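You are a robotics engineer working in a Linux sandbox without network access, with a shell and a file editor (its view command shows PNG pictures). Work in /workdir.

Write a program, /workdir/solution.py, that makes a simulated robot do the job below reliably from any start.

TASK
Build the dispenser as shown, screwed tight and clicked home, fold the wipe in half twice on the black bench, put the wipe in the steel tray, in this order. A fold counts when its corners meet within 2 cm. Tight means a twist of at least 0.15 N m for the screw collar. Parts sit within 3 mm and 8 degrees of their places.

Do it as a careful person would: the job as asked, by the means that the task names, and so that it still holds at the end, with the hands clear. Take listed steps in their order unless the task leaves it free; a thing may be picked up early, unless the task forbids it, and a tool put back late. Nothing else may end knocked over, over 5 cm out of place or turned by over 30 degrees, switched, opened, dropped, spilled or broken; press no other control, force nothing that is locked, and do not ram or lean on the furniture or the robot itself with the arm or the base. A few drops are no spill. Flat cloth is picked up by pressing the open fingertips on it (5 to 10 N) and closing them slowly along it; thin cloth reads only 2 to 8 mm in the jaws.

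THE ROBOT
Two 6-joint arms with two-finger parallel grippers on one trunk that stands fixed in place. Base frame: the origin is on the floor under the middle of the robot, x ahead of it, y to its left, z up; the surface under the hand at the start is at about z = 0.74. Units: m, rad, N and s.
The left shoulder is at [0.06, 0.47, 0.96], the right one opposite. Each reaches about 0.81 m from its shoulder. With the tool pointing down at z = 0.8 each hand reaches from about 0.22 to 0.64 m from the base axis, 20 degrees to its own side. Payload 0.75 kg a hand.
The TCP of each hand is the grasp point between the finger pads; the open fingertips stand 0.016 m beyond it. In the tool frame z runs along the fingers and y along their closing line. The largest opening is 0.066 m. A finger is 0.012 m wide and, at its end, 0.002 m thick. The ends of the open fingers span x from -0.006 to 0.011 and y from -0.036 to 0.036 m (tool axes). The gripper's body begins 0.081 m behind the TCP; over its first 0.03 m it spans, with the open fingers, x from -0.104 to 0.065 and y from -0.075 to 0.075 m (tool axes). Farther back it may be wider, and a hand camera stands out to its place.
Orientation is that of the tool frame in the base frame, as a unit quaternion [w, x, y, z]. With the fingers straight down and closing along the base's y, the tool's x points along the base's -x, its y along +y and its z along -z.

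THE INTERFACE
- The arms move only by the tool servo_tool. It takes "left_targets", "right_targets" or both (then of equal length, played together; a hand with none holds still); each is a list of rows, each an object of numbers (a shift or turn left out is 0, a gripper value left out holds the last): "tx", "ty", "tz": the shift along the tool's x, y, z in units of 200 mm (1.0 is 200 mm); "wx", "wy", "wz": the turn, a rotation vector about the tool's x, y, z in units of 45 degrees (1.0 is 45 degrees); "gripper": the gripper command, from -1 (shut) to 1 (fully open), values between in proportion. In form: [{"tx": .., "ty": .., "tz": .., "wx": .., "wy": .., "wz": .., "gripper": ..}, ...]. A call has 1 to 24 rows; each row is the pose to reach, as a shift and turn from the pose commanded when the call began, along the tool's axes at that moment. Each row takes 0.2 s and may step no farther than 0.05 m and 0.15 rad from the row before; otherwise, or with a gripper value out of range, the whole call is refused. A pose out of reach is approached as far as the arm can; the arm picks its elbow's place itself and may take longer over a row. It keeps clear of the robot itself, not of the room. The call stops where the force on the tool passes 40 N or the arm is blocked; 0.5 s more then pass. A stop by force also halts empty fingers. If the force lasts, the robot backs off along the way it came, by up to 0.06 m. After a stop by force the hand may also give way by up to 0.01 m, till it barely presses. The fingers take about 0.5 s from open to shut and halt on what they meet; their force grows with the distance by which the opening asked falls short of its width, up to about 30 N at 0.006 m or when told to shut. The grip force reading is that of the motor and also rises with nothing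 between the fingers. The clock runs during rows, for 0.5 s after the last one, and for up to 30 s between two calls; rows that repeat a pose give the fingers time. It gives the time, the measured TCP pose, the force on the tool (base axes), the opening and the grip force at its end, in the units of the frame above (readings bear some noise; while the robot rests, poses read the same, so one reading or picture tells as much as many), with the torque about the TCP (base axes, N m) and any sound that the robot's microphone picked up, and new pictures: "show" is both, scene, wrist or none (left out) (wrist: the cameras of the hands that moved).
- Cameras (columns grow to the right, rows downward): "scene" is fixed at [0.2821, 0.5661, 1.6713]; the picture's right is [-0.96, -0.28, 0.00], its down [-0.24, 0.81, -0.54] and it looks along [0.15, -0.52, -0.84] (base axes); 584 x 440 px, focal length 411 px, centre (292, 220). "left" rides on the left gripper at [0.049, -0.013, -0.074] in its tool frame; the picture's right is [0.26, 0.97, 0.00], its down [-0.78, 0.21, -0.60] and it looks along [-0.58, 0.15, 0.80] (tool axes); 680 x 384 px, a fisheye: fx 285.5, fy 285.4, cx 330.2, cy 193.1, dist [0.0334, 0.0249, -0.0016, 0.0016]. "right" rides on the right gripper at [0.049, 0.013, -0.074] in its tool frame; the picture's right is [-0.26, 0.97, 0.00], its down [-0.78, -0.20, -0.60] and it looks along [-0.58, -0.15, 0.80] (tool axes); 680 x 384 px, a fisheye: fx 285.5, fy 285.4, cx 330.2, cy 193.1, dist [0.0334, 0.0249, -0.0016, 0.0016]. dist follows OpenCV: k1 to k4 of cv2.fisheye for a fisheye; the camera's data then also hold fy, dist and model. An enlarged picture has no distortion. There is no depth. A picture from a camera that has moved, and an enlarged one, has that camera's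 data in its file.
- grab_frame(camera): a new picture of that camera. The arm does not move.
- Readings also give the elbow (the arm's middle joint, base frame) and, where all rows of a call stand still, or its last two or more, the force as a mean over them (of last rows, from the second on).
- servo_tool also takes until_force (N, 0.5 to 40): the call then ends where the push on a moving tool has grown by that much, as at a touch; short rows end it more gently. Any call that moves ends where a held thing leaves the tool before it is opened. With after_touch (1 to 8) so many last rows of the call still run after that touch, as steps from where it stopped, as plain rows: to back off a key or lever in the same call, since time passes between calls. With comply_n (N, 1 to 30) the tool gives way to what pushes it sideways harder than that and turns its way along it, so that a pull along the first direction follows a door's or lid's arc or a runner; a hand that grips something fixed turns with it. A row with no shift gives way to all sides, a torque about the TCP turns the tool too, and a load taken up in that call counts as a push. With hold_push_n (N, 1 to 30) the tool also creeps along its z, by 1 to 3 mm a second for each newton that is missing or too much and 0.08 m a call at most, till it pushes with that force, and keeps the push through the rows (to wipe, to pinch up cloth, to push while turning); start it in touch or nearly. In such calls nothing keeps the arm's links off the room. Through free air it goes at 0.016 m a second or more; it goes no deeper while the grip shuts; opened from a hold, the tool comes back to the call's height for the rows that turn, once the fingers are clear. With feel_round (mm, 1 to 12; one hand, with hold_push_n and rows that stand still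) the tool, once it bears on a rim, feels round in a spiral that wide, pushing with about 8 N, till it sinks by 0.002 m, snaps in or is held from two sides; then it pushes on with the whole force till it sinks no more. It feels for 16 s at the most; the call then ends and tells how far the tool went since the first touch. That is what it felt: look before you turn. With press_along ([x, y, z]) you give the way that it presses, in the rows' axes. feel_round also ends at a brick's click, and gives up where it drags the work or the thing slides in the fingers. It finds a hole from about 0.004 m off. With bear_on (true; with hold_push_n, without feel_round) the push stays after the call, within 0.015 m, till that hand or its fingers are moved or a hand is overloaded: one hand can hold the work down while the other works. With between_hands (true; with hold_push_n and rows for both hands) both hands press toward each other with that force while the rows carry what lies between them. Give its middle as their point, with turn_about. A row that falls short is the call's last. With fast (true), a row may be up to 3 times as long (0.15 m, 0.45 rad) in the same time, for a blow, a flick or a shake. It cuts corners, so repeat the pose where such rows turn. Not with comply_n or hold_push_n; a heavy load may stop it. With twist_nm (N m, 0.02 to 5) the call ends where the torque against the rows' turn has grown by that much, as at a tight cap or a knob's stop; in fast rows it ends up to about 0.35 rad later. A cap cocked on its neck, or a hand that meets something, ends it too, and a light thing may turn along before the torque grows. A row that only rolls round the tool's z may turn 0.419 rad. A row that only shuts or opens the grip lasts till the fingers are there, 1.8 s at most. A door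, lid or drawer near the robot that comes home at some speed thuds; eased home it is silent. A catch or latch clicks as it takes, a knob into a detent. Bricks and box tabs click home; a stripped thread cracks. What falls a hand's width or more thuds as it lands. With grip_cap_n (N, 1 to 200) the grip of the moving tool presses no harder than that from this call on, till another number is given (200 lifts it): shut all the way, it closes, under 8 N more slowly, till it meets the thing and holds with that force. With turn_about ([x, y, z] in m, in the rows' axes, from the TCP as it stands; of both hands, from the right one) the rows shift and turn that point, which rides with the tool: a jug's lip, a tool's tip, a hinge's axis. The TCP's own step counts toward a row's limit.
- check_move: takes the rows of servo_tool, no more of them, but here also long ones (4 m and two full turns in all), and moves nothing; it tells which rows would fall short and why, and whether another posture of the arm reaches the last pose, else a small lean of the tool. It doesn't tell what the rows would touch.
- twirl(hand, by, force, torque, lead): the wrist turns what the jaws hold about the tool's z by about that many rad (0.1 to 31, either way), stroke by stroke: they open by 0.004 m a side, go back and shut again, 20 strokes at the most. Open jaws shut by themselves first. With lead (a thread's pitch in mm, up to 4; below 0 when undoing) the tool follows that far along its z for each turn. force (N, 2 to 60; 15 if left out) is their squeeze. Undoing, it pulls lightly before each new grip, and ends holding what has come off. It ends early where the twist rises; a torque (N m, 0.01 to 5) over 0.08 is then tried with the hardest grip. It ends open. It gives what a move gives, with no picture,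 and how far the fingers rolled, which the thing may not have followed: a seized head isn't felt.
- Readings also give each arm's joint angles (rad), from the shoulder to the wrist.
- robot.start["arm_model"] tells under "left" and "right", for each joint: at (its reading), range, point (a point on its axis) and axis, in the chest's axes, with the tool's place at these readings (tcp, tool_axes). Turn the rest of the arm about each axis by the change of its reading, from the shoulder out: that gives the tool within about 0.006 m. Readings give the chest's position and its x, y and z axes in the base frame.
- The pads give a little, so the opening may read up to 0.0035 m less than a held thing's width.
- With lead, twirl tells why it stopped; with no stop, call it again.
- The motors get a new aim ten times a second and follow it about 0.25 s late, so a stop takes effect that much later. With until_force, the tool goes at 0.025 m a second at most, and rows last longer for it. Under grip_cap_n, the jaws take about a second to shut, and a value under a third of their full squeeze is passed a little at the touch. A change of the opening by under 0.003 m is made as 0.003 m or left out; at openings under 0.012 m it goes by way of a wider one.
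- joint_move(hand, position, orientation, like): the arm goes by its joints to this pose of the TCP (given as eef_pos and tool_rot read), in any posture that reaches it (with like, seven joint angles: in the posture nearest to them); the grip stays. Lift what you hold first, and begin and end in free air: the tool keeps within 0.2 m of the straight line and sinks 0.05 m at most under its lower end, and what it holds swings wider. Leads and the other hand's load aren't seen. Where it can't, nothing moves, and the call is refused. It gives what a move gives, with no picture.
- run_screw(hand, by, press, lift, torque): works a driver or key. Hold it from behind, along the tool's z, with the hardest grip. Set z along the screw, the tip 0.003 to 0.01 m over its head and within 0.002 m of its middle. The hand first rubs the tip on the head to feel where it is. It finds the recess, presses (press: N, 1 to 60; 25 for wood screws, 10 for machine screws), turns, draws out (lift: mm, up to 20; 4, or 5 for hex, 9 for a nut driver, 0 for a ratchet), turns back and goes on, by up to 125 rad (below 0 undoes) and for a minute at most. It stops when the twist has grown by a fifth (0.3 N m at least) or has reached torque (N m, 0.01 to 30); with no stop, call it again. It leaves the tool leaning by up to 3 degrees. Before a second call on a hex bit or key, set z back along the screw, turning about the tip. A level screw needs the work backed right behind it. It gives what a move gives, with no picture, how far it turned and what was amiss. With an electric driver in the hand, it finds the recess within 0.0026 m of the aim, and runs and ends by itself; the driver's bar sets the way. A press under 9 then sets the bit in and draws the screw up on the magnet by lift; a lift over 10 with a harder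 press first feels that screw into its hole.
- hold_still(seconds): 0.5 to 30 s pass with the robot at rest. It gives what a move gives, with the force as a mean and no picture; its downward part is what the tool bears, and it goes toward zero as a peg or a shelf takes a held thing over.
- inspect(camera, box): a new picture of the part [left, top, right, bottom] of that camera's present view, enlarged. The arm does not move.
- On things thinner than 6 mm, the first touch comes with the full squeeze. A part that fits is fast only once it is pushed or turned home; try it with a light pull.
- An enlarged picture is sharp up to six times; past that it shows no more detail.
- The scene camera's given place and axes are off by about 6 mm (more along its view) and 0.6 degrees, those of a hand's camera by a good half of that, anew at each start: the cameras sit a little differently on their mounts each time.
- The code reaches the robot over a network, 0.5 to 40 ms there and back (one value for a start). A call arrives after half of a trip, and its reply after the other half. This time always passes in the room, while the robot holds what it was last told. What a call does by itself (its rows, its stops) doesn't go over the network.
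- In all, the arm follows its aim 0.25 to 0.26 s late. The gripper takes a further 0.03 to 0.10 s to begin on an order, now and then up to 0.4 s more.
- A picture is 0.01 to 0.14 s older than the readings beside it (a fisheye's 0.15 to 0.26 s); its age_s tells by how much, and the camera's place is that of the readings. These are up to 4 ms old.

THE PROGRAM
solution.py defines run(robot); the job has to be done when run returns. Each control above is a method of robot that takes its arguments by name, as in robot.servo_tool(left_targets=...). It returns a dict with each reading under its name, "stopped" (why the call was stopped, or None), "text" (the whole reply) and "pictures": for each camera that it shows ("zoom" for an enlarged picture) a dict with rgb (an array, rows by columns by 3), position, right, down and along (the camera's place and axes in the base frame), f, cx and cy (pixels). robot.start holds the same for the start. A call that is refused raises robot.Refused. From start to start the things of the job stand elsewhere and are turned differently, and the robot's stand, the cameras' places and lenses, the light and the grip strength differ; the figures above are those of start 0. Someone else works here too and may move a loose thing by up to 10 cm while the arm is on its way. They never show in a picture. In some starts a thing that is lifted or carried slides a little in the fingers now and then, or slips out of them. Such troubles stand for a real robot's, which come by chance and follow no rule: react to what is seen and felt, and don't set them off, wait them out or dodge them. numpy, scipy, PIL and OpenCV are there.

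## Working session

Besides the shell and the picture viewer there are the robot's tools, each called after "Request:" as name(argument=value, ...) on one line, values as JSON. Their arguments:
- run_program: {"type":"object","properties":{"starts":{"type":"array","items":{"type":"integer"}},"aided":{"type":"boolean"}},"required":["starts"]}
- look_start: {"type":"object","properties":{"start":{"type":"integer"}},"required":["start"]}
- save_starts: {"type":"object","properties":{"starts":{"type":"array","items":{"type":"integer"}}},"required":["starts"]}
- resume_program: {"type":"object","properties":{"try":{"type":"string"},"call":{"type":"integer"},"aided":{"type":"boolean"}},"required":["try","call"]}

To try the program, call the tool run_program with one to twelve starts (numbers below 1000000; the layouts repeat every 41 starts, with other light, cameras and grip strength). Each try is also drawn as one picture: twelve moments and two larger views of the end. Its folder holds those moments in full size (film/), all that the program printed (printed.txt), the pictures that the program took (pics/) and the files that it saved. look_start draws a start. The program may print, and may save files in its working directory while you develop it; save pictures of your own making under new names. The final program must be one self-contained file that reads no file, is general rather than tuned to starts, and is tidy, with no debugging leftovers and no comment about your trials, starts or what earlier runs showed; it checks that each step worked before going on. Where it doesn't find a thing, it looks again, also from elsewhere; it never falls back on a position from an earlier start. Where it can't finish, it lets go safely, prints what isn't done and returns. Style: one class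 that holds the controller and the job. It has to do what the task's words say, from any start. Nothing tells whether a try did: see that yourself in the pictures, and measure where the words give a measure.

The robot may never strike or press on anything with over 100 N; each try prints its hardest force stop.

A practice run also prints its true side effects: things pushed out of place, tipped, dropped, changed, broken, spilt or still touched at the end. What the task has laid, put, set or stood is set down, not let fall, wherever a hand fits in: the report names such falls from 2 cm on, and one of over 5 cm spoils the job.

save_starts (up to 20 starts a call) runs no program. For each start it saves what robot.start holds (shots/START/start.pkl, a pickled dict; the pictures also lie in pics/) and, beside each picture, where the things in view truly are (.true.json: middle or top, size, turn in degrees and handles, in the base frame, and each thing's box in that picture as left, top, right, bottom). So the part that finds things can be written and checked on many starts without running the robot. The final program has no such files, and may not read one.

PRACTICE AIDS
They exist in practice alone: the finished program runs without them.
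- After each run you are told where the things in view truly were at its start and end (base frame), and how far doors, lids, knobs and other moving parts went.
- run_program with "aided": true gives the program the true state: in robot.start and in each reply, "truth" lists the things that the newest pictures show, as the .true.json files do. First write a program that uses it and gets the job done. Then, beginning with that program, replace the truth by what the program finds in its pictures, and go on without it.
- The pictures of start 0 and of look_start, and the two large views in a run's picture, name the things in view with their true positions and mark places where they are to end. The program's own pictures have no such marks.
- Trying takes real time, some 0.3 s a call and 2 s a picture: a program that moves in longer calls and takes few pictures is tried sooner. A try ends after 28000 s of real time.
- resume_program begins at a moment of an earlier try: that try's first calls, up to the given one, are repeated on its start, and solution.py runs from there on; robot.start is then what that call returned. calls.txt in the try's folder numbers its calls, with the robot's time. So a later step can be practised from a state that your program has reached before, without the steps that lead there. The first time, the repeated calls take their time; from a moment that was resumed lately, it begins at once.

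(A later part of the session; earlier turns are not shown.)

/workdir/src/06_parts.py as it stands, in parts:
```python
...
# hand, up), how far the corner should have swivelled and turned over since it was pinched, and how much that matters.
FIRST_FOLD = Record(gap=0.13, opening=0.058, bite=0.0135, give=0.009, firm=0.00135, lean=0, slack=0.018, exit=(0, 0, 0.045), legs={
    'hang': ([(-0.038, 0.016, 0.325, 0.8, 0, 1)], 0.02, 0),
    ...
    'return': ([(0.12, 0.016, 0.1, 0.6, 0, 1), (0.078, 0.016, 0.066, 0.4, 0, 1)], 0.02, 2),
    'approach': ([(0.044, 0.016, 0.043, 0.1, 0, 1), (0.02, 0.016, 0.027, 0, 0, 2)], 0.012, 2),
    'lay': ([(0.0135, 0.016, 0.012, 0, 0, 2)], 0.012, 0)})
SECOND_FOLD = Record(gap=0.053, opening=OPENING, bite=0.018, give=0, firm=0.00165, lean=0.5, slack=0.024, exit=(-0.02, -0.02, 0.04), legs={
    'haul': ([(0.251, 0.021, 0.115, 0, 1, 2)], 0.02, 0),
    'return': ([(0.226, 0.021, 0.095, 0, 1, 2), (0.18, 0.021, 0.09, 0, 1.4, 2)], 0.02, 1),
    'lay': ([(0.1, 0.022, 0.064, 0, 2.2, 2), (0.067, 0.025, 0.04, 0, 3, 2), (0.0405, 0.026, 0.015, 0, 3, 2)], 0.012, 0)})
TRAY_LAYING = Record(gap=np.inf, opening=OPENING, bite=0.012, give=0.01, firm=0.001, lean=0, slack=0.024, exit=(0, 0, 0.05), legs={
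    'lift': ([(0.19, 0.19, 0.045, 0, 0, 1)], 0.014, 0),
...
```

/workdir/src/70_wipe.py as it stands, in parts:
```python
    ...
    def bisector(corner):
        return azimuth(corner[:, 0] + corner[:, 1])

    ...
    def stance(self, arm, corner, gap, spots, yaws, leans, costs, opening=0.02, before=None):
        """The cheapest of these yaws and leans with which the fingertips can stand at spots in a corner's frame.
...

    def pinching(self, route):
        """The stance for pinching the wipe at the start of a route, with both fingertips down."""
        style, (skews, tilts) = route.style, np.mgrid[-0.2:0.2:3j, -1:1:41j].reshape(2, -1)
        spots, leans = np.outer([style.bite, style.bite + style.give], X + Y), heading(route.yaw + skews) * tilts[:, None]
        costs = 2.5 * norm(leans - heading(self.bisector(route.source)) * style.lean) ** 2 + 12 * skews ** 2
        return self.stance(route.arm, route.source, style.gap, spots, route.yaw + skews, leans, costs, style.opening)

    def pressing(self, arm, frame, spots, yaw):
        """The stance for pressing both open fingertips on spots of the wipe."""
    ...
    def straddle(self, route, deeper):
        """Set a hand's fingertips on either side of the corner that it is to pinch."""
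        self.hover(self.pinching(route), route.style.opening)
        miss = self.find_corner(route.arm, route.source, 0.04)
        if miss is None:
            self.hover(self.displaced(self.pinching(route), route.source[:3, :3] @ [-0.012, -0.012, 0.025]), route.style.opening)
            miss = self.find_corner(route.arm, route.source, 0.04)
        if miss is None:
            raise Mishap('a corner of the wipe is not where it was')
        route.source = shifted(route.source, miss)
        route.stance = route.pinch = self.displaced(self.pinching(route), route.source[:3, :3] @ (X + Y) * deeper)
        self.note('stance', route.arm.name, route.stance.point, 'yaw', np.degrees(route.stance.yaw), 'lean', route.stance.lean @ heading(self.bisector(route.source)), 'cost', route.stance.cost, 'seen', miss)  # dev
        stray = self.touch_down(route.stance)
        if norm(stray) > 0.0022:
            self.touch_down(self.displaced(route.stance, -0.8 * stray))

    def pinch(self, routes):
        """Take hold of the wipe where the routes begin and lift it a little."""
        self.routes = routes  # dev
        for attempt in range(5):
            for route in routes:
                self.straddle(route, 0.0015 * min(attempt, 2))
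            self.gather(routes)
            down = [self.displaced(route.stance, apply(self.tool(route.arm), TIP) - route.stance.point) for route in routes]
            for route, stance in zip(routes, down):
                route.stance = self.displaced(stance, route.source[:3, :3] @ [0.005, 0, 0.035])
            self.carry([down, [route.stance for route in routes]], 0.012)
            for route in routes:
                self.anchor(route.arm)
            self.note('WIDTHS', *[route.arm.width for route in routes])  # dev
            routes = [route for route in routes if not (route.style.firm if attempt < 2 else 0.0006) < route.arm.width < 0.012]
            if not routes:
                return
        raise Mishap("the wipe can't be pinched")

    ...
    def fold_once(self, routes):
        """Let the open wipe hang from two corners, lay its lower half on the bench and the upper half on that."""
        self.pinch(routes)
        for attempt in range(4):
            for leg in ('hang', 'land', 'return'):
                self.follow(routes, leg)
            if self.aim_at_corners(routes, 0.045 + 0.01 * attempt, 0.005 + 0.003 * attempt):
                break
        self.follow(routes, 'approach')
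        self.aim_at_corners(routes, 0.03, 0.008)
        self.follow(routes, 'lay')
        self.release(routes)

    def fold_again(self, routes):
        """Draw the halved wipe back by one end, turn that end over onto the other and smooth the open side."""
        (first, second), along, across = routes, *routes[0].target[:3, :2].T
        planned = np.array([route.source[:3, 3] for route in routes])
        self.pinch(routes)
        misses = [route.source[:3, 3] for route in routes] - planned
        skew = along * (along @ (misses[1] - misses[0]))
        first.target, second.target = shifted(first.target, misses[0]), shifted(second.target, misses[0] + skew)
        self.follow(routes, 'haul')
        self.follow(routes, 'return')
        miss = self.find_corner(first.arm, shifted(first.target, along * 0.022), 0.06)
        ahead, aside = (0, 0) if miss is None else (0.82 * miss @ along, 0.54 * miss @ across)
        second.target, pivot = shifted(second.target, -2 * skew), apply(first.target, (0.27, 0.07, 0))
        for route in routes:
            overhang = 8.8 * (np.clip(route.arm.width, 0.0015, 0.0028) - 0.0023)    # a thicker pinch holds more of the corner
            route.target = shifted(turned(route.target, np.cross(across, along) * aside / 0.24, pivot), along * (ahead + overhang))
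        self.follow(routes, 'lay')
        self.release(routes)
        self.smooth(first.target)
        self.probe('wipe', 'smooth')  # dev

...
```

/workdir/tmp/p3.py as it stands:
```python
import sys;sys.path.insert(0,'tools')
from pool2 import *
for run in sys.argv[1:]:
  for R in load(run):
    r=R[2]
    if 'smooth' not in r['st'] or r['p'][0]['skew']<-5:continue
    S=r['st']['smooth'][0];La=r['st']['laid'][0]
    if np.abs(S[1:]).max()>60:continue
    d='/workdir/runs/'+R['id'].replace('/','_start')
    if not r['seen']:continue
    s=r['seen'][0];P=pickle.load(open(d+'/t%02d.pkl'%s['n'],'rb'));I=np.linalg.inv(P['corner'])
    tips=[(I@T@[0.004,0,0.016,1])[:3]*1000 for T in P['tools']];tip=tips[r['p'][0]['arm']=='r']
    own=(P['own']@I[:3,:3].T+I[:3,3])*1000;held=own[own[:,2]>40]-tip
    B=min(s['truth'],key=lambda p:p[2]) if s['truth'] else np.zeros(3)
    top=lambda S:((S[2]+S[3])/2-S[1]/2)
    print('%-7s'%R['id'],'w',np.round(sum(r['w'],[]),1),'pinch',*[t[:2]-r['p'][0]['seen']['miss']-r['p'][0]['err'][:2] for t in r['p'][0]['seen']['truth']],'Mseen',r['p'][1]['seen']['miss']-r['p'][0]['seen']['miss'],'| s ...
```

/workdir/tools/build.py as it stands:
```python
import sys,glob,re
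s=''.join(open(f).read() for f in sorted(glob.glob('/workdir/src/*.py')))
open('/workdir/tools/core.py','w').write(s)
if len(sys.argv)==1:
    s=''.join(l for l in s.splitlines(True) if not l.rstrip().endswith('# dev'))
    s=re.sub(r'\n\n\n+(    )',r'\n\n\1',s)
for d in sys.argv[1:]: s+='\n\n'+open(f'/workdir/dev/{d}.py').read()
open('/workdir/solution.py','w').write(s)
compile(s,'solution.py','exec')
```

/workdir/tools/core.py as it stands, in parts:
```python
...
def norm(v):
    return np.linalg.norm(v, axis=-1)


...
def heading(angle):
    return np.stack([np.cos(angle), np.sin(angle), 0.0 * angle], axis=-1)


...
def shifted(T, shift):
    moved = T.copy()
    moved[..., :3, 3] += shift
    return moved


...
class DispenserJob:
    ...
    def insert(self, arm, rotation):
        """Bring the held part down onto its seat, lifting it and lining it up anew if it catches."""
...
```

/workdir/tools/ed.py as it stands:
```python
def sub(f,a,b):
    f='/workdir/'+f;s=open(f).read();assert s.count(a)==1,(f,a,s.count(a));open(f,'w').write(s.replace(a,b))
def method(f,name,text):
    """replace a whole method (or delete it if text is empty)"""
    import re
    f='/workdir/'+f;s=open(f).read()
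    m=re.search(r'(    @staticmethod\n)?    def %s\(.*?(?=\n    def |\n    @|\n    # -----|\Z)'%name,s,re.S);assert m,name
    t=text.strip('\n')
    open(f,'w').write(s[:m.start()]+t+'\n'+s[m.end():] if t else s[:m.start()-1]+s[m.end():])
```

```bash
cd /workdir && cat tools/pool2.py; python tools/pool2.py 1 036 037; python tools/pool2.py 2 036 037; python tmp/p3.py 036 037
```

```text
import re,sys,glob,pickle,numpy as np
np.set_printoptions(precision=1,suppress=True,linewidth=220)
def tup(s):return [np.array(list(map(float,t.split()))) for t in re.findall(r'\(([-\d. ]+)\)',s)]
def load(run):
    out=[]
    for d in sorted(glob.glob(f'/workdir/runs/{run}_start*'),key=lambda d:int(d.split('start')[1])):
        L=open(d+'/log.txt').read().split('\n');ph=0;R={'id':run+'/'+d.split('start')[1],1:dict(p=[],seen=[],at=[],st={},w=[]),2:dict(p=[],seen=[],at=[],st={},w=[]),3:dict(p=[],seen=[],at=[],st={},w=[]),9:dict(p=[],seen=[],at=[],st={},w=[])}
        for l in L:
            w=l.split(' ',2)[-1]
            if w.startswith('PLAN'):ph=int(w.split()[1])
            if not ph:continue
            r=R[ph]
            if w.startswith('SEEN'):
                t=tup(w);n=int(w.split('#')[1]);r['seen'].append(dict(miss=t[0],truth=t[1:],n=n,blunt=float(w.split('blunt')[1].split()[0])))
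            if w.startswith('stance '):
                s=r['seen'].pop();C=pickle.load(open(d+'/t%02d.pkl'%s['n'],'rb'))['corner'];b=C[:,0]+C[:,1]
                yaw=float(w.split('yaw')[1].split()[0]);rel=(yaw-np.degrees(np.arctan2(b[1],b[0]))+90)%360-90
                flip=rel>90;sk=(rel-180*flip)*np.sign(np.linalg.det(C))
                r['p'].append(dict(arm=w.split()[1][0],skew=sk,flip=flip,lean=float(w.split('lean')[1].split()[0]),seen=s,C=C))
            if w.startswith('touch') and r['p'] and not r['at']:
                v=np.array(list(map(float,re.findall(r'\[([^\]]+)\]',w)[1].split())));r['p'][-1]['err']=v@r['p'][-1]['C'][:3,:3]
            if w.startswith('WIDTHS'):r['w'].append([float(x)*1000 for x in w.split()[1:]])
            if w.startswith('AT'):r['at'].append(tup(w))
            if w.startswith('STACK'):r['st'].setdefault(w.split()[2],[]).append(np.array(tup(w)))
        out.append(R)
    return out
if __name__=='__main__':
  for run in sys.argv[2:]:
    for R in load(run):
        r=R[int(sys.argv[1])]
        if not r['p'] or 'laid' not in r['st']:continue
        s=' '.join('%s%s sk%+3.0f ln%+.1f'%(p['arm'],'f' if p['flip'] else ' ',p['skew'],p['lean']) for p in r['p'][:2])+' w '+str(np.round(sum(r['w'],[]),1))
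        if sys.argv[1]=='1':print('%-7s'%R['id'],s,'n',len(r['seen'])//2,*[x['truth'][0][:2] for x in r['seen'][:2] if x['truth']],'->',*[x[1] for x in r['st']['laid'][:2]])
        elif 'smooth' in r['st']:
            S=r['st']['smooth'][0];tip=r['at'][0][0]
            print('%-7s'%R['id'],s,'B-tip',(S[0]-tip)[:2],'I-tip',(S[0]+S[2]-tip)[:2],'O-tip',(S[0]+S[3]-tip)[:2],'A',S[1][:2])
036/0   l  sk +0 ln-0.1 r  sk -0 ln-0.1 w [1.8 1.8] n 2 [15.  2.] [-4. -1.] -> [4. 1. 1.] [5. 9. 2.]
036/1   l  sk -0 ln-0.1 r  sk +0 ln-0.1 w [1.8 1.8] n 2 [32.  4.] [12. -4.] -> [ 1. -2.  0.] [1. 9. 1.]
036/2   l  sk +0 ln-0.1 r  sk +0 ln-0.1 w [2.2 2.1] n 2 [35.  9.] [22. -5.] -> [ 6.  8. 14.] [0. 0. 0.]
036/3   l  sk -0 ln-0.1 r  sk +0 ln-0.1 w [2.2 1.8] n 2 [30. -5.] [21.  6.] -> [-1.  6. 15.] [-1.  7.  2.]
036/8   l  sk-11 ln-0.5 r  sk-11 ln-0.2 w [2.5 1.2] n 6 [ 34. -33.] [-25.  40.] -> [-22.  34.   0.] [ 27. -22.   0.]
036/11  l  sk +0 ln+0.0 r  sk +0 ln-0.1 w [1.8 2. ] n 2 [22.  7.] [51.  2.] -> [-2.  7.  0.] [6. 6. 2.]
036/12  l  sk +0 ln-0.1 r  sk-11 ln-0.3 w [1.1 2.2] n 5 [-16.  40.] [ 55. -32.] -> [ 17. -12.   0.] [-47.  41.   0.]
036/13  l  sk +0 ln+0.2 r  sk -0 ln-0.1 w [1.9 1.5] n 2 [-5. 12.] [  6. -10.] -> [-2.  9. 16.] [4. 9. 3.]
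036/14  l  sk +0 ln+0.1 r  sk -0 ln-0.1 w [2.1 1.8] n 2 [35. 68.] [ -5. -22.] -> [ 22. -23.  -4.] [-6. 40.  0.]
036/16  l  sk -0 ln-0.1 r  sk +0 ln-0.1 w [2. 2.] n 2 [6. 9.] [-10.  -7.] -> [ 4. -1.  0.] [ 4. 10.  3.]
036/19  l  sk +0 ln+0.0 r  sk -0 ln-0.1 w [1.9 2.2] n 2 [1. 6.] [-8. -6.] -> [0. 4. 1.] [4. 6. 3.]
036/47  l  sk +0 ln+0.5 rf sk -0 ln+0.1 w [1.9 2.1] n 2 [-26.  23.] [  1. -21.] -> [1. 0. 8.] [ 3. 15.  1.]
037/41  l  sk +0 ln-0.1 r  sk -0 ln-0.1 w [2.2 1.6] n 2 [ 1. 14.] [  3. -13.] -> [4. 4. 4.] [ 7. 11.  1.]
037/44  l  sk -0 ln-0.1 r  sk -0 ln-0.1 w [2.2 1.9] n 2 [-2. 15.] [  1. -14.] -> [-5. 11.  6.] [14.  7.  1.]
037/46  l  sk +0 ln-0.1 r  sk +0 ln-0.1 w [1.8 1.6] n 2 [ 8. 16.] [  8. -16.] -> [3. 7. 1.] [13.  4.  1.]
037/49  l  sk-11 ln-0.4 r  sk-11 ln-0.3 w [2.4 2.1] n 4 [64. 25.] [5. 3.] -> [18.  3.  1.] [21. 17.  0.]
037/50  l  sk -0 ln-0.1 r  sk +0 ln-0.1 w [2.2 2. ] n 4 [70. 31.] [13. -2.] -> [-8.  5.  0.] [-3.  5.  0.]
037/52  l  sk -0 ln+0.1 r  sk -0 ln-0.1 w [1.9 2.1] n 2 [14.  9.] [29. -7.] -> [-1.  4.  0.] [2. 7. 1.]
037/53  l  sk +0 ln-0.1 r  sk-11 ln-0.3 w [0.9 2.6 1.5] n 5 [-7. 29.] [87. -8.] -> [ 1. 52. 10.] [-7.  6.  0.]
037/55  l  sk -0 ln+0.1 r  sk +0 ln-0.1 w [2.1 1.8] n 2 [9. 6.] [ 4. -5.] -> [-7.  0. 11.] [ 8. 11.  1.]
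037/57  l  sk -0 ln-0.1 r  sk -0 ln-0.1 w [2.2 1.5] n 3 [66. 20.] [15.  2.] -> [-1.  4. 11.] [-21.  13.   0.]
037/58  l  sk -0 ln-0.1 r  sk -0 ln-0.1 w [2.1 1.5] n 2 [13.  5.] [12. -5.] -> [-3. 15. 13.] [2. 2. 1.]
037/60  l  sk -0 ln+0.0 r  sk +0 ln-0.1 w [2. 2.] n 2 [6. 9.] [-15.  -7.] -> [-3.  7.  5.] [4. 6. 1.]
036/0   l  sk +0 ln+0.6 r  sk+11 ln+0.6 w [4.  3.2] B-tip [-26. -25.] I-tip [-34. -27.] O-tip [-38. -26.] A [ 0. -2.]
036/1   r  sk -0 ln+0.7 l  sk-11 ln+0.5 w [1.4 2.4] B-tip [-21. -29.] I-tip [-14. -10.] O-tip [14.  2.] A [5. 5.]
036/2   l  sk -0 ln+0.6 r  sk +0 ln+0.8 w [2.4 2. ] B-tip [-29. -31.] I-tip [-53. -39.] O-tip [-49. -30.] A [  8. -21.]
036/3   l  sk+11 ln+0.7 r  sk +0 ln+0.7 w [2.9 2.9] B-tip [-18. -31.] I-tip [-38. -33.] O-tip [-29. -27.] A [ 0. -9.]
036/11  r  sk-11 ln+0.6 l  sk -0 ln+0.6 w [1.4 2.2] B-tip [-10. -37.] I-tip [-24. -10.] O-tip [-21. -12.] A [ 3. 15.]
036/13  l  sk+11 ln+0.7 r  sk -0 ln+0.6 w [2.6 2.2] B-tip [-14. -31.] I-tip [-31. -45.] O-tip [-30. -47.] A [ 0. -6.]
036/14  lf sk+11 ln+0.3 r  sk +0 ln+0.7 w [1.8 2.4] B-tip [-36. -34.] I-tip [65. 87.] O-tip [-32. -13.] A [-25.  53.]
036/16  l  sk -0 ln+0.6 r  sk +0 ln+0.8 w [2.7 2. ] B-tip [-25. -34.] I-tip [-52. -51.] O-tip [-52. -43.] A [-3. -4.]
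036/19  l  sk +0 ln+0.6 r  sk -0 ln+0.8 w [2.6 1.9] B-tip [-31. -29.] I-tip [-54. -30.] O-tip [-59. -20.] A [ -1. -14.]
036/47  r  sk-11 ln+0.7 lf sk +0 ln+0.5 w [1.5 2.2] B-tip [-11. -43.] I-tip [-33.  -7.] O-tip [108.  94.] A [15.  6.]
037/41  l  sk+11 ln+0.5 r  sk +0 ln+0.7 w [2.5 1.9] B-tip [-38. -29.] I-tip [-36. -20.] O-tip [-28. -36.] A [ 1. -3.]
037/44  l  sk -0 ln+0.6 r  sk +0 ln+0.6 w [1.9 1.6 2.2] B-tip [-45.   6.] I-tip [-27. -27.] O-tip [-15. -35.] A [ 6. -7.]
037/46  l  sk +0 ln+0.6 r  sk -0 ln+0.7 w [2.2 1.6 3.2] B-tip [-34. -15.] I-tip [-22. -34.] O-tip [-20. -32.] A [ 1. -6.]
037/49  l  sk -0 ln+0.6 r  sk +0 ln+0.8 w [3.  1.5 3.6] B-tip [-24. -18.] I-tip [-32. -20.] O-tip [-32. -27.] A [ -2. -10.]
037/50  l  sk +0 ln+0.6 r  sk -0 ln+0.6 w [3.2 2.5] B-tip [-18. -21.] I-tip [-24. -28.] O-tip [-20. -28.] A [ -1. -14.]
037/52  r  sk -0 ln+0.7 l  sk-11 ln+0.5 w [2.2 2.1] B-tip [-36. -36.] I-tip [-52. -33.] O-tip [-35. -25.] A [ 10. -10.]
037/53  r  sk +0 ln+0.6 l  sk -0 ln+0.6 w [2.  7.9] B-tip [-24.  -7.] I-tip [-38. -38.] O-tip [79. 90.] A [41. -6.]
037/55  lf sk+11 ln+0.6 r  sk -0 ln+0.7 w [2.4 2.1] B-tip [-18. -26.] I-tip [-37. -37.] O-tip [-41. -31.] A [-6. -4.]
037/57  l  sk+11 ln+0.6 r  sk +0 ln+0.7 w [2.2 2.2] B-tip [-35.  -3.] I-tip [-46. -19.] O-tip [-27.  -2.] A [  2. -23.]
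037/58  l  sk +0 ln+0.6 r  sk -0 ln+0.8 w [3.  3.4] B-tip [-31. -21.] I-tip [-27. -35.] O-tip [-24. -31.] A [  9. -17.]
037/60  l  sk +0 ln+0.6 r  sk -0 ln+0.6 w [2.4 2. ] B-tip [-25. -21.] I-tip [-40. -32.] O-tip [-37. -27.] A [ 1. -7.]
036/0   w [4.  3.2] pinch [9.4 3.1] [ 0.4 -1.9] Mseen [-3. 13.] | seen [-3. 11.] B [ 2. 18.] held [ 12. -11.  -6.] [ 18. -13.   0.] | laid [-5.  2. 19.] smooth [-10.   -0.5  13. ]
036/1   w [1.4 2.4] pinch [-0.4  7.7] [1.6 6.7] Mseen [10.  4.] | seen [-7.  4.] B [-4.  6.] held [ 6. -4.  2.] [ 6. -4.  2.] | laid [24.5 26.5 16.5] smooth [18.5 22.5  9.5]
036/2   w [2.4 2. ] pinch [1.4 0.9] [1.4 3.9] Mseen [-1.  6.] | seen [ 13. -26.] B [ 12. -14.] held [ 13. -12.  -6.] [ 15. -15.   7.] | laid [-12.5  14.5  25.5] smooth [-26.   7.   1.]
036/3   w [2.9 2.9] pinch [10.6 -1.5] [3.6 0.5] Mseen [-5. 10.] | seen [ 2. 13.] B [ 6. 17.] held [ 5. -9. -2.] [  7. -14.   6.] | laid [-13.5   7.5  10. ] smooth [-15.5   5.5   8. ]
036/13  w [2.6 2.2] pinch [11.1  3.2] [3.1 0.2] Mseen [-7. 11.] | seen [8. 9.] B [ 9. 12.] held [ 10. -11.  -3.] [ 16. -16.   3.] | laid [-10.5  -4.   25. ] smooth [-16.5 -12.    5. ]
036/16  w [2.7 2. ] pinch [7.8 4.7] [-3.2  0.7] Mseen [-7. 10.] | seen [9. 2.] B [15.  9.] held [ 12. -11.  -2.] [ 19. -14.   6.] | laid [-16.5  -9.   24. ] smooth [-25.5 -11.   13. ]
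036/19  w [2.6 1.9] pinch [7.8 4. ] [ 1.8 -0. ] Mseen [-6. 12.] | seen [ 15. -23.] B [ 18. -26.] held [ 13. -17.   1.] [ 18. -22.   8.] | laid [-11.   11.5  29. ] smooth [-25.  11.   8.]
037/41  w [2.5 1.9] pinch [13.   9.9] [1.  2.9] Mseen [-6. -3.] | seen [ 6. -5.] B [ 5. -2.] held [ 2. -8. -3.] [  4. -16.  -3.] | laid [16.   7.  23.5] smooth [ 5.5  2.5 11.5]
037/44  w [1.9 1.6 2.2] pinch [10.2 16.2] [2.2 2.2] Mseen [-3. -2.] | seen [15. 37.] B [-8. 70.] held [ 3. -1. -1.] [ 9. -9.  5.] | laid [ 59.  -23.5  20.5] smooth [ 21.  -33.5   3.5]
037/46  w [2.2 1.6 3.2] pinch [ 6.8 13.9] [2.8 1.9] Mseen [-2.  3.] | seen [-5. 18.] B [-3. 27.] held [ 7. -6. -2.] [ 12. -11.   6.] | laid [18.  -8.5 22.5] smooth [ 12.5 -15.    3.5]
037/49  w [3.  1.5 3.6] pinch [20.5 23.1] [3.5 2.1] Mseen [-3. 10.] | seen [25. 12.] B [20. 20.] held [-1. -0.  6.] [ 12. -13.  17.] | laid [ 2.  3. 23.] smooth [-7.  -0.5  9.5]
037/50  w [3.2 2.5] pinch [ 6.5 -1. ] [0.5 2. ] Mseen [-4.  8.] | seen [-2.  6.] B [1. 3.] held [ 13. -15.   3.] [ 16. -12.   0.] | laid [ 4.5  6.  21.5] smooth [-3.5  0.   9.5]
037/52  w [2.2 2.1] pinch [ 6.4 -4. ] [ 2.4 -2. ] Mseen [7. 6.] | seen [ 7. -6.] B [10. -9.] held [ 15. -18.  -0.] [15. -8.  1.] | laid [-2.5 12.  25.5] smooth [-12.5  12.   13. ]
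037/57  w [2.2 2.2] pinch [10.8  0.3] [-1.2 22.3] Mseen [ 3. -9.] | seen [6. 6.] B [10. 15.] held [13. -6. -8.] [ 0.  5. -4.] | laid [13.5  3.  13. ] smooth [-2.5  4.  12. ]
037/58  w [3.  3.4] pinch [3.2 4.2] [1.2 1.2] Mseen [-5. 13.] | seen [ 11. -16.] B [ 8. -7.] held [-0. -3. 15.] [ 15. -16.   5.] | laid [ 3.   1.  13.5] smooth [ 1.  -3.5  5.5]
037/60  w [2.4 2. ] pinch [6.1 4.2] [0.1 0.2] Mseen [-5.  8.] | seen [5. 6.] B [8. 9.] held [16. -8. -7.] [ 17. -17. -10.] | laid [-4.5 -2.  23.5] smooth [-14.   -5.    9.5]
```

```bash
cd /workdir && diff tmp/70_wipe_036.py src/70_wipe.py | grep -v "# dev" | head -220
```

```text
47c47
<             points, _ = self.cloth(views, centre, 0.32, 0.002)
---
>             points, bare = self.cloth(views, centre, 0.32, 0.002)
53,56c53,58
<                 step = -np.sign(np.linalg.det(corner)) * np.pi / 2
<                 seen = np.array([self.apex(points, heading(first + i * step)) for i in range(4)])
<                 if np.abs(self.sides(seen) - self.sides(outline)).max() < 0.035:
---
>                 ways = first - np.sign(np.linalg.det(corner)) * np.arange(4) * np.pi / 2
>                 seen = np.array([self.apex(points, heading(way)) for way in ways])
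>                 beside = np.vstack([seen + 0.012 * heading(ways + side) for side in (-np.pi / 2, np.pi / 2)])
>                 whole = cKDTree(bare).query(beside)[0].max() < 0.005
>                 if np.abs(self.sides(seen) - self.sides(outline)).max() < 0.035 and (whole or aside < 0):
224c226
<             target = pose(tray[:3, 3] - heading(way) * 0.105, turn(Z * change) @ source[:3, :3])
---
>             target = pose(tray[:3, 3] - heading(way) * 0.105 - Y * 0.008, turn(Z * change) @ source[:3, :3])
246c248
<                 cost += self.plan_laying(result, bound - cost).cost
---
>                 cost += self.plan_laying(result + Y * 0.025, bound - cost).cost
268c270,272
<             options.append((site.cost + 0.04 / site.room + SLIDING + 40 * norm(change[:3]) + 12 * abs(change[5]), change, site))
---
>             length = 40 * norm(change[:3]) + 12 * abs(change[5])
>             if length > 0.8:
>                 options.append((site.cost + 0.04 / site.room + SLIDING + length, change, site))
315c319
<         """Set the open fingertips on the bench and bear on them."""
---
>         """Set the open fingertips on the bench and bear on them; gives how far they have strayed as they landed."""
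325a330
>         return offset(goal, self.tool(arm), TIP)[:3] * [1, 1, 0]
370c375
<     def straddle(self, route):
---
>     def straddle(self, route, deeper):
380c385
<         route.stance = route.pinch = self.pinching(route)
---
>         route.stance = route.pinch = self.displaced(self.pinching(route), route.source[:3, :3] @ (X + Y) * deeper)
382c387,389
<         self.touch_down(route.stance)
---
>         stray = self.touch_down(route.stance)
>         if norm(stray) > 0.0022:
>             self.touch_down(self.displaced(route.stance, -0.8 * stray))
387c394
<         for _ in range(4):
---
>         for attempt in range(5):
389c396
<                 self.straddle(route)
---
>                 self.straddle(route, 0.0015 * min(attempt, 2))
398c405
<             routes = [route for route in routes if not 0.0006 < route.arm.width < 0.012]
---
>             routes = [route for route in routes if not (route.style.firm if attempt < 2 else 0.0006) < route.arm.width < 0.012]
414c421
<     def aim_at_corners(self, routes, reach):
---
>     def aim_at_corners(self, routes, reach, bluntness):
416c423
<         misses = [self.find_corner(route.arm, route.target, reach, bluntness=0.005) for route in routes]
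---
>         misses = [self.find_corner(route.arm, route.target, reach, bluntness) for route in routes]
428c435
<         for _ in range(5):
---
>         for attempt in range(4):
431c438
<             if self.aim_at_corners(routes, 0.045):
---
>             if self.aim_at_corners(routes, 0.045 + 0.01 * attempt, 0.005 + 0.003 * attempt):
434c441
<         self.aim_at_corners(routes, 0.025)
---
>         self.aim_at_corners(routes, 0.03, 0.008)
439c446
<         """Draw the halved wipe back by one end, turn that end over onto the other and smooth both sides."""
---
>         """Draw the halved wipe back by one end, turn that end over onto the other and smooth the open side."""
449c456
<         aside = SIDE_ALLOWANCE + (0 if miss is None else 0.7 * miss @ across)
---
>         ahead, aside = (0, 0) if miss is None else (0.82 * miss @ along, 0.54 * miss @ across)
452c459,460
<             route.target = turned(route.target, np.cross(across, along) * aside / 0.24, pivot)
---
>             overhang = 8.8 * (np.clip(route.arm.width, 0.0015, 0.0028) - 0.0023)    # a thicker pinch holds more of the corner
>             route.target = shifted(turned(route.target, np.cross(across, along) * aside / 0.24, pivot), along * (ahead + overhang))
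455,457c463,464
<         for route in routes:
<             self.smooth(route.target)
---
>         self.smooth(first.target)
540,541c547,549
<         outside, _ = self.cloth(views, centre, 0.4, 0.002)
---
>         self.locate('tray', views, (centre, 0.13))
>         outside, _ = self.cloth(views, centre + Y * 0.1, 0.24, 0.002)
```

```bash
cd /workdir && cp src/70_wipe.py tmp/70_wipe_037.py && cp src/06_parts.py tmp/06_parts_037.py && cp src/60_build.py tmp/60_build_037.py && cat tools/ed.py dev/plan3.py dev/cloth19.py dev/spy2.py dev/full1.py; cat src/50_plan.py; sed -n 215,238p src/70_wipe.py
```

```text
def sub(f,a,b):
    f='/workdir/'+f;s=open(f).read();assert s.count(a)==1,(f,a,s.count(a));open(f,'w').write(s.replace(a,b))
def method(f,name,text):
    """replace a whole method (or delete it if text is empty)"""
    import re
    f='/workdir/'+f;s=open(f).read()
    m=re.search(r'(    @staticmethod\n)?    def %s\(.*?(?=\n    def |\n    @|\n    # -----|\Z)'%name,s,re.S);assert m,name
    t=text.strip('\n')
    open(f,'w').write(s[:m.start()]+t+'\n'+s[m.end():] if t else s[:m.start()-1]+s[m.end():])
def built(j):
    for n in STEPS:
        j.places.pop(n);j.set_place('stem' if n=='pump' else n,j.seats(n)[0])
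def main(j,robot):
    j.begin();built(j);j.map_room();t=time.time();j.rate_sites();t1=time.time();p=j.plan_first_fold(j.wipe,100)
    f=lambda P:(P[:,:2]*1000).round().astype(int).tolist()
    g=lambda p:' '.join('%s%s%.1f'%(r.arm.name[0],'oi'[int(np.cos(r.yaw-j.bisector(r.source))<0)],r.cost) for r in p.routes)
    out=[j.layout,'%.0f+%.0fs'%(t1-t,time.time()-t1),len(j.sites),sum(s.cost<np.inf for s in j.sites),'%.0f'%j.sites[0].cost]
    if p.cost<np.inf:
        out+=['%.1f'%p.cost,g(p),'turn %.0f'%np.degrees(p.routes[0].turn),f(p.result[:2])]
        q=j.plan_second_fold(p.result,100);s=j.plan_slide(p.result,min(100,q.cost))
        if s.cost<q.cost:
            d=offset(j.halved_pose(p.result),j.halved_pose(s.result),HALVED.mean(0))
            out+=['SLIDE',s.routes[0].arm.name,(d[:2]*1000).round(),round(np.degrees(d[5])),f(s.result[:2])];q=j.plan_second_fold(s.result,100)
        out+=[g(q),f(q.result)]
    print(*out)
def main(j,robot):
    j.robot=Spy(robot,j);j.begin();built(j,j.layout not in(11,13,14,47,12))
    j.survey=j.build_dispenser=lambda:None
    j.work();j.shot('end',j.wc,0.13)
class Spy:
    def __init__(s,robot,job):s.r=robot;s.j=job;s.start=robot.start;s.Refused=robot.Refused
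    def __getattr__(s,name):
        def f(**a):
            r=getattr(s.r,name)(**a)
            for w in r.get('truth',None) or []:
                if w['name']=='wipe' and r.get('pictures'):s.j.own=np.array(w['own_corners']);s.j.wc=np.array(w['centre'])
            return r
        return f
def fmt(P):return ' '.join('('+' '.join(str(int(round(v))) for v in p*1000)+')' for p in P)
def seen(j,arm,corner,miss,bare,blunt):
    d=j.own+j.gauge-corner[:3,3];low=d[(d[:,2]<0.02)&(norm(d)<0.09)];R=corner[:3,:3]
    j.note('SEEN',j.phase,arm.name[0],fmt([(miss@R)[:2]]),'truth',fmt(low@R),'bare',bare,'blunt %.1f'%(blunt*1000),'#%d'%(j.n-1))
def layers(j,tag,C,ids):
    P=apply(np.linalg.inv(C),(j.own+j.gauge)[ids]);j.note('STACK',j.phase,tag,fmt(np.vstack([P[0],P[1:]-P[0]])),'max',round(1000*norm(P[:,None]-P).max()))
def ends(j,tag):
    c=j.own+j.gauge
    for ids,o in((j.order[:2],j.order[3]),(j.order[:1:-1],j.order[0])):
        y=unit((c[o]-c[ids[0]])*[1,1,0]);x=np.cross(y,Z);x*=np.sign(x@(j.wc+j.gauge-c[o]))
        layers(j,tag,pose([*c[ids[0],:2],BENCH],np.c_[x,y,Z]),ids)
def planned(j,p):
    w=getattr(p,'work',None);j.phase=3 if w is None else {'fold_once':1,'fold_again':2,'slide':9}[w.__name__]
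    j.note('PLAN',j.phase,'%.1f'%p.cost,*['%s%.1f'%(r.arm.name[0],r.cost) for r in p.routes],j.mm(p.result) if w else '')
    if j.phase==1:
        a,b=[int(np.argmin(norm(j.own-r.source[:3,3]))) for r in p.routes];j.order=[(2*a-b)%4,a,b,(2*b-a)%4]
    if j.phase==2 and norm(j.own[j.order[2]]-p.routes[0].source[:3,3])>0.1:j.order=j.order[::-1]
def probe(j,name,tag):
    if name!='wipe':return Dev.probe(j,name,tag)
    if tag not in('down','laid','smooth','slid','found'):return
    j.shot(tag,j.wc,0.17 if j.phase in(0,1,9) else 0.13)
    if tag=='down':
        for r in j.routes:
            I=np.linalg.inv(r.target);tip=apply(j.tool(r.arm),TIP)
            j.note('AT',j.phase,tag,r.arm.name[0],'tip',fmt([apply(I,tip)]),'corners',fmt([apply(I,p) for p in j.own+j.gauge if norm(p-tip)<0.07]),'w','%.1f'%(r.arm.width*1000))
    elif j.phase in(1,9):ends(j,tag)
    elif j.phase==2:layers(j,tag,j.routes[0].target,j.order)
    elif j.phase==3:
        T=j.routes[0].target;layers(j,tag,pose(apply(T,(0.15,0.15,0.004)),T[:3,:3]*[-1,-1,1]),j.order)
Cloth.seen=seen;Cloth.planned=planned;Cloth.probe=probe;Cloth.phase=0
def built(j,keep):
    for n in STEPS:
        p=j.places.pop(n);j.set_place('stem' if n=='pump' else n,j.seats(n)[0])
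        if keep:j.places['loose '+n]=p
def survey(j):
    w=[t for t in j.robot.start['truth'] if t['name']=='wipe'][0];j.wc=np.array(w['centre']);own=j.own=np.array(w['own_corners'])
    DispenserJob.survey(j);j.note('errors',j.left.errors,j.right.errors);j.save('survey')
    j.wipe=np.array([j.places[f'corner {i}'].pose[:3,3] for i in range(4)]);j.wipe[:,2]=BENCH
    j.gauge=(j.wipe.mean(0)-own.mean(0))*[1,1,0];j.note('GAUGE',j.gauge)
Cloth.survey=survey
def trace(j,tag,view,form,fit,guess,others=()):
    if fit.support<0.6:return Dev.trace(j,tag,view,form,fit,guess,others)
    j.note(tag,'sup %.2f n %d'%(fit.support,fit.count),offset(guess,fit.pose,form.middle),'at',apply(fit.pose,form.middle))
Cloth.trace=trace
probe2=Cloth.probe
def probe3(j,name,tag):
    if tag not in('turn','pressed','tight'):probe2(j,name,tag)
Cloth.probe=probe3
def main(j,robot):
    j.robot=Spy(robot,j);j.work();j.shot('end',j.wc,0.13);j.probe('cover','end')

    # ------------------------------------------------------------------ keeping clear

    def obstacles(self, *spared):
        """Points on all that stands on the bench, but for the named things."""
        return np.vstack([ROBOT_STAND] + [apply(T, form.skin) for form, T in self.others(*spared) if form.bodies])

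    @staticmethod
    def hand_points(T, opening):
        return apply(T, np.vstack([PALM_SKIN] + [(FINGER_SKIN + Y * opening / 2) * [1, side, 1] for side in (1, -1)]))

    def clearance(self, arm, T, opening, cloud, held=None):
        """Least room between the points and the arm at this pose, with what it holds; the palm keeps 8 mm more."""
        local = apply(inverse(T), cloud)
        local = local[norm(local + Z * 0.07) < 0.21]
        beside = local[norm(local + Z * 0.03) < 0.11]
        beside[:, 1] = np.abs(beside[:, 1]) - opening / 2
        tests = [(planes, local, 0.008) for planes in PALM_FACES] + [(planes, beside, 0) for planes in FINGER_FACES]
        rooms = [(points @ planes[:, :3].T + planes[:, 3]).max(1).min() - more for planes, points, more in tests if len(points)]
        if held and len(local):
            inside, corners = apply(inverse(held.pose), local), held.form.corners
            rooms.append(np.maximum(corners.min(0) - inside, inside - corners.max(0)).max(1).min())
            rooms.append(apply(T @ held.pose, corners)[:, 2].min() - BENCH)
        q = self.joints(arm, T)
        forearm = -heading(q[0]) * np.sin(q[1] + q[2]) - Z * np.cos(q[1] + q[2])
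        high = cloud[cloud[:, 2] > BENCH + 0.06] - apply(T, -Z * arm.lengths[2])
        rooms.append(norm(high - np.outer(np.clip(high @ forearm, 0, arm.lengths[1]), forearm)).min() - 0.045)
        return min(0.04, apply(T, np.vstack(PALM))[:, 2].min() - BENCH - 0.006, *rooms)

    def travel(self, arm, goal, opening=None):
        """Go to a pose in free air, over what stands in the way."""
        self.anchor(arm)
        other = self.left if arm is self.right else self.right
        start, cloud = self.tool(arm), np.vstack([self.obstacles(), self.hand_points(self.tool(other), other.width)])
        width = arm.width if opening is None else max(arm.width, opening)
        wanted = min(0.02, *[self.clearance(arm, T, width, cloud, arm.held) - 0.003 for T in (start, goal)])
        top = max(start[2, 3], goal[2, 3])
        detours = [[]] + [[shifted(T, Z * (top + rise - T[2, 3]) - X * back * (T[0, 3] > 0.45)) for T in (start, goal)]
                          for rise, back in ((0, 0), (0.04, 0), (0.08, 0), (0.04, 0.06), (0.12, 0), (0.12, 0.08))]
        best = (-np.inf, None)
        for detour in detours:
            stops = [start] + [T for T in detour if min(norm((T - end)[:3, 3]) for end in (start, goal)) > 0.004] + [goal]
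            path = np.vstack([self.line(arm, b, a) for a, b in zip(stops, stops[1:])])
            poses = [self.tool(arm, q) for q in path]
            room = min(self.clearance(arm, T, width, cloud, arm.held) - 0.05 * max(0, self.strain(arm, T) - 1.2) for T in poses)
            if room > best[0]:
                best = (room, path)
            if room >= wanted:
                break
        return self.drive([(arm, best[1], opening)], relax=True)

    def effort(self, arm, T, opening, cloud, rise):
        """Cost of coming down to a pose from so far above it; infinite if the arm can't or would hit something."""
        above = shifted(T, Z * rise)
        strain = max(self.strain(arm, T), self.strain(arm, above))
        if strain >= 1:
            return np.inf
        room = min(self.clearance(arm, shifted(T, Z * up), opening, cloud) for up in {0, min(0.012, rise), rise})
        return np.inf if room < 0.0005 else 2 * strain ** 2 + 0.005 / room

    # ------------------------------------------------------------------ choosing grasps

    @staticmethod
    def grasp(height, roll, pitch):
        """The tool's pose in a part's frame: across its diameter at a height, pitched away from its axis."""
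        R = turn(Z * roll) @ turn(Y * pitch) @ downward(0)
        return pose(Z * height - R @ PAD, R)

    @staticmethod
    def off_bench(T, opening):
        """The pose, raised if the fingertips would come too near the bench."""
        tips = apply(T, block((-1, 9), (-500 * opening - 2, 500 * opening + 2), (16,)))
        return shifted(T, Z * max(0, BENCH + 0.003 - tips[:, 2].min()))

    def plan_transfer(self, arm, name, grip, source, targets, rise, upright):
        """The best way to take a part from its pose to one of the target poses, or None.

        upright tells how much it matters that the tool stays near the part's axis.
        """
        height, span = grip
        opening, cloud = min(OPENING, span + 0.015), self.obstacles(name)
        level = azimuth(source[2, :3]) if abs(source[2, 2]) < 0.98 else azimuth(source[:3, :3].T @ (source[:3, 3] - arm.shoulder))
        options = []
        for pitch in np.radians(np.arange(-150, 151, 10)):
            end_on = 0.8 * np.exp(-((pitch - 0.5) / 0.22) ** 2)     # seen along its axis, a part's tilt doesn't show
            for roll in level + np.arange(24) * np.pi / 12:
                T = self.off_bench(source @ self.grasp(height, roll, pitch), opening)
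                if T[2, 2] < -0.6 and self.strain(arm, T) < 1:
                    twist = abs(self.joints(arm, T)[5] - arm.q[5])
                    cost = upright * pitch ** 2 + end_on + np.arccos(-T[2, 2]) ** 2 + 3 * T[2, 1] ** 2 + 0.04 * twist
                    options.append((cost, roll, pitch, T))
        best, ends = Record(cost=np.inf), {}
        for cost, roll, pitch, T in sorted(options, key=lambda option: option[0]):
            if cost < best.cost:
                cost += self.effort(arm, T, opening, cloud, 0.05)
            if cost >= best.cost:
                continue
            key = (roll if name == 'bottle' else 0.0, pitch)
            if key not in ends:
                poses = [target @ self.grasp(height, *key) for target in targets]
                ends[key] = [(self.effort(arm, end, opening, cloud, rise), end) for end in poses if end[2, 2] < -0.3]
            for effort, end in ends[key]:
                total = cost + effort + 0.04 * np.abs(self.joints(arm, end) - self.joints(arm, T))[3:].sum()
                if total < best.cost:
                    best = Record(cost=total, start=T, end=end, pitch=pitch, point=Z * height, span=span, opening=opening)
        return best if best.cost < np.inf else None
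        for arm, way in zip(self.arms, (1, -1)):
            plan.routes.append(self.plan_route(arm, self.corner(before, *sources[::way]), self.corner(after, *targets[::way]),
                                               style, limit - plan.cost))
            plan.cost += plan.routes[-1].cost
        return plan

    def plan_laying(self, outline, limit):
        """How to draw the folded wipe by its closed corner over the rim of the tray and into its middle."""
        best, tray, source = Record(cost=np.inf), self.places['tray'].pose, self.corner(outline, 2, 3)
        for way in np.pi / 2 + wrap(azimuth(tray[:, 0]), np.pi / 2) + np.array([-0.6, 0.6]):
            change = wrap(way - self.bisector(source))
            target = pose(tray[:3, 3] - heading(way) * 0.105 - Y * 0.008, turn(Z * change) @ source[:3, :3])
            tail = apply(source, (0.07, 0.07, 0)) - target[:3, 3]
            cost = 2 * change ** 2 + 30 * np.cross(tail, heading(way))[2] ** 2
            route = self.plan_route(self.right, source, target, TRAY_LAYING, min(limit, best.cost) - cost)
            if route.cost < np.inf:
                best = Record(cost=cost + route.cost, routes=[route])
        return best

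    def plan_second_fold(self, outline, limit):
        """How to turn one end of the halved wipe over onto the other; the first route is that on its open side."""
        best, outline = Record(cost=np.inf), apply(self.halved_pose(outline), HALVED)
        for end, haul in product(([0, 3], [1, 2]), HAULS):
            sources = sorted(end, key=lambda i: -outline[i, 1])
```

```bash
cd /workdir && cat > tmp/edit38.py <<'EOF'
import sys;sys.path.insert(0,'tools')
from ed import *
W='src/70_wipe.py';P='src/06_parts.py'
method(W,'pinching','''
    def pinching(self, route):
        """The stance for pinching the wipe at the start of a route, with both fingertips down."""
        style, leans = route.style, np.outer(np.arange(-20, 21) * 0.05, heading(route.yaw))
        spots = np.outer([style.bite, style.bite + style.give], X + Y)
        costs = 2.5 * norm(leans - heading(self.bisector(route.source)) * style.lean) ** 2
        return self.stance(route.arm, route.source, style.gap, spots, route.yaw, leans, costs, style.opening)
''')
sub(P,"opening=0.058, bite=0.0135, give=0.009, firm=0.00135,","opening=0.052, bite=0.012, give=0.011, firm=(0.001, 0.001),")
sub(P,"'lay': ([(0.0135, 0.016, 0.012, 0, 0, 2)]","'lay': ([(0.015, 0.016, 0.012, 0, 0, 2)]")
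sub(P,"(0.02, 0.016, 0.027, 0, 0, 2)]","(0.022, 0.016, 0.027, 0, 0, 2)]")
sub(P,"bite=0.018, give=0, firm=0.00165,","bite=0.015, give=0.008, firm=(0.00165, 0.001),")
sub(P,"[(0.1, 0.022, 0.064, 0, 2.2, 2), (0.067, 0.025, 0.04, 0, 3, 2), (0.0405, 0.026, 0.015, 0, 3, 2)]","[(0.105, 0.022, 0.064, 0, 2.2, 2), (0.072, 0.025, 0.04, 0, 3, 2), (0.046, 0.026, 0.015, 0, 3, 2)]")
sub(P,"firm=0.001,","firm=(0.001,),")
sub(W,"""        self.routes = routes  # dev
        for attempt in range(5):
            for route in routes:
                self.straddle(route, 0.0015 * min(attempt, 2))
""","""        self.routes = routes  # dev
        for route, firm in zip(routes, routes[0].style.firm):
            route.firm, route.misses = firm, []
        for attempt in range(5):
            for route in routes:
                self.straddle(route, 0.0015 * min(attempt, 2))
""")
sub(W,"(route.style.firm if attempt < 2","(route.firm if attempt < 2")
sub(W,"        route.source = shifted(route.source, miss)\n","        route.source, route.misses = shifted(route.source, miss), route.misses + [miss]\n")
sub(W,"""        planned = np.array([route.source[:3, 3] for route in routes])
        self.pinch(routes)
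        misses = [route.source[:3, 3] for route in routes] - planned
""","""        self.pinch(routes)
        misses = [route.misses[0] for route in routes]
""")
sub(W,"0.54 * miss @ across","0.85 * miss @ across")
sub(W,"""            overhang = 8.8 * (np.clip(route.arm.width, 0.0015, 0.0028) - 0.0023)    # a thicker pinch holds more of the corner
""","")
sub(W,"along * (ahead + overhang))","along * ahead)")
EOF
python tmp/edit38.py && python tools/build.py cache util cloth_util plan3 && (for s in 0 1 2 3 4 5 7 8 9 10 11; do python tools/dry.py $s 2>&1 | tail -1; done > tmp/pa.txt & for s in 12 13 14 15 16 18 19 43 47 51 53; do python tools/dry.py $s 2>&1 | tail -1; done > tmp/pb.txt; wait; cat tmp/pa.txt tmp/pb.txt)
```

```text
0 45+3s 900 229 18 27.1 lo2.9 ro1.1 turn -58 [[571, 176], [309, 24]] lo9.2 ro8.2 [[454, 108], [527, -17], [396, -93], [323, 32]]
1 45+2s 900 241 18 27.0 lo2.9 ro1.1 turn -58 [[571, 156], [309, 4]] lo9.2 ro8.4 [[454, 88], [527, -37], [396, -113], [323, 12]]
2 47+1s 900 262 20 31.7 lo3.4 ro0.8 turn -53 [[567, 147], [353, -67]] lo8.5 ro12.6 [[472, 52], [574, -51], [467, -158], [365, -55]]
3 34+2s 760 179 19 27.2 lo2.7 ro1.2 turn -61 [[571, 176], [309, 24]] lo9.3 ro8.2 [[454, 108], [527, -17], [396, -93], [323, 32]]
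4 36+1s 900 158 17 23.8 lo2.8 ro1.0 turn -62 [[571, 156], [309, 4]] lo7.6 ro7.9 [[454, 88], [527, -37], [396, -113], [323, 12]]
5 48+2s 900 210 18 26.1 lo1.5 ro0.9 turn -44 [[527, 187], [313, -27]] lo7.1 ro11.5 [[432, 92], [534, -11], [427, -118], [325, -15]]
7 50+1s 900 274 19 27.1 lo2.6 ro1.2 turn -63 [[571, 176], [309, 24]] lo9.1 ro8.0 [[454, 108], [527, -17], [396, -93], [323, 32]]
8 44+16s 900 166 18
9 39+2s 821 188 18 26.3 lo1.6 ro0.9 turn -40 [[527, 187], [313, -27]] lo7.1 ro11.5 [[432, 92], [534, -11], [427, -118], [325, -15]]
10 36+1s 900 151 18 25.1 lo3.2 ro0.9 turn -59 [[571, 136], [309, -16]] lo6.9 ro7.8 [[454, 68], [527, -57], [396, -133], [323, -7]]
11 15+18s 900 49 24 51.4 lo3.8 ro0.8 turn -59 [[511, 56], [249, -96]] SLIDE right [ 43. -27.] -15 [[586, -1], [294, -79]] lo10.3 ro6.7 [[456, -36], [493, -176], [347, -215], [310, -75]]
12 33+1s 900 72 24 31.2 lo2.6 ro2.2 turn -51 [[393, -127], [607, 87]] ro10.4 lo7.8 [[512, -8], [409, 94], [302, -13], [405, -115]]
13 10+9s 470 51 22 56.7 lo4.0 ri4.3 turn 72 [[374, -161], [666, -239]] ro6.8 lo15.7 [[536, -204], [573, -64], [427, -25], [390, -165]]
14 26+6s 900 159 21 37.7 lo3.8 ro1.0 turn -42 [[587, 167], [373, -47]] li11.5 ro12.2 [[492, 72], [594, -31], [487, -138], [385, -35]]
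15 40+1s 900 187 19 26.4 lo3.0 ro1.0 turn -64 [[571, 156], [309, 4]] lo7.9 ro9.5 [[454, 88], [527, -37], [396, -113], [323, 12]]
16 44+2s 900 246 18 26.6 lo2.9 ro1.0 turn -60 [[571, 156], [309, 4]] lo9.2 ro8.1 [[454, 88], [527, -37], [396, -113], [323, 12]]
18 41+0s 900 177 18 24.3 lo3.2 ro0.9 turn -61 [[571, 136], [309, -16]] lo6.9 ro7.8 [[454, 68], [527, -57], [396, -133], [323, -7]]
19 42+3s 786 217 20 29.9 lo3.6 ro1.2 turn -61 [[591, 176], [329, 24]] lo7.5 ro8.6 [[474, 108], [547, -17], [416, -93], [343, 32]]
FileNotFoundError: [Errno 2] No such file or directory: '/workdir/shots/43/start.pkl'
FileNotFoundError: [Errno 2] No such file or directory: '/workdir/shots/47/start.pkl'
FileNotFoundError: [Errno 2] No such file or directory: '/workdir/shots/51/start.pkl'
FileNotFoundError: [Errno 2] No such file or directory: '/workdir/shots/53/start.pkl'
```

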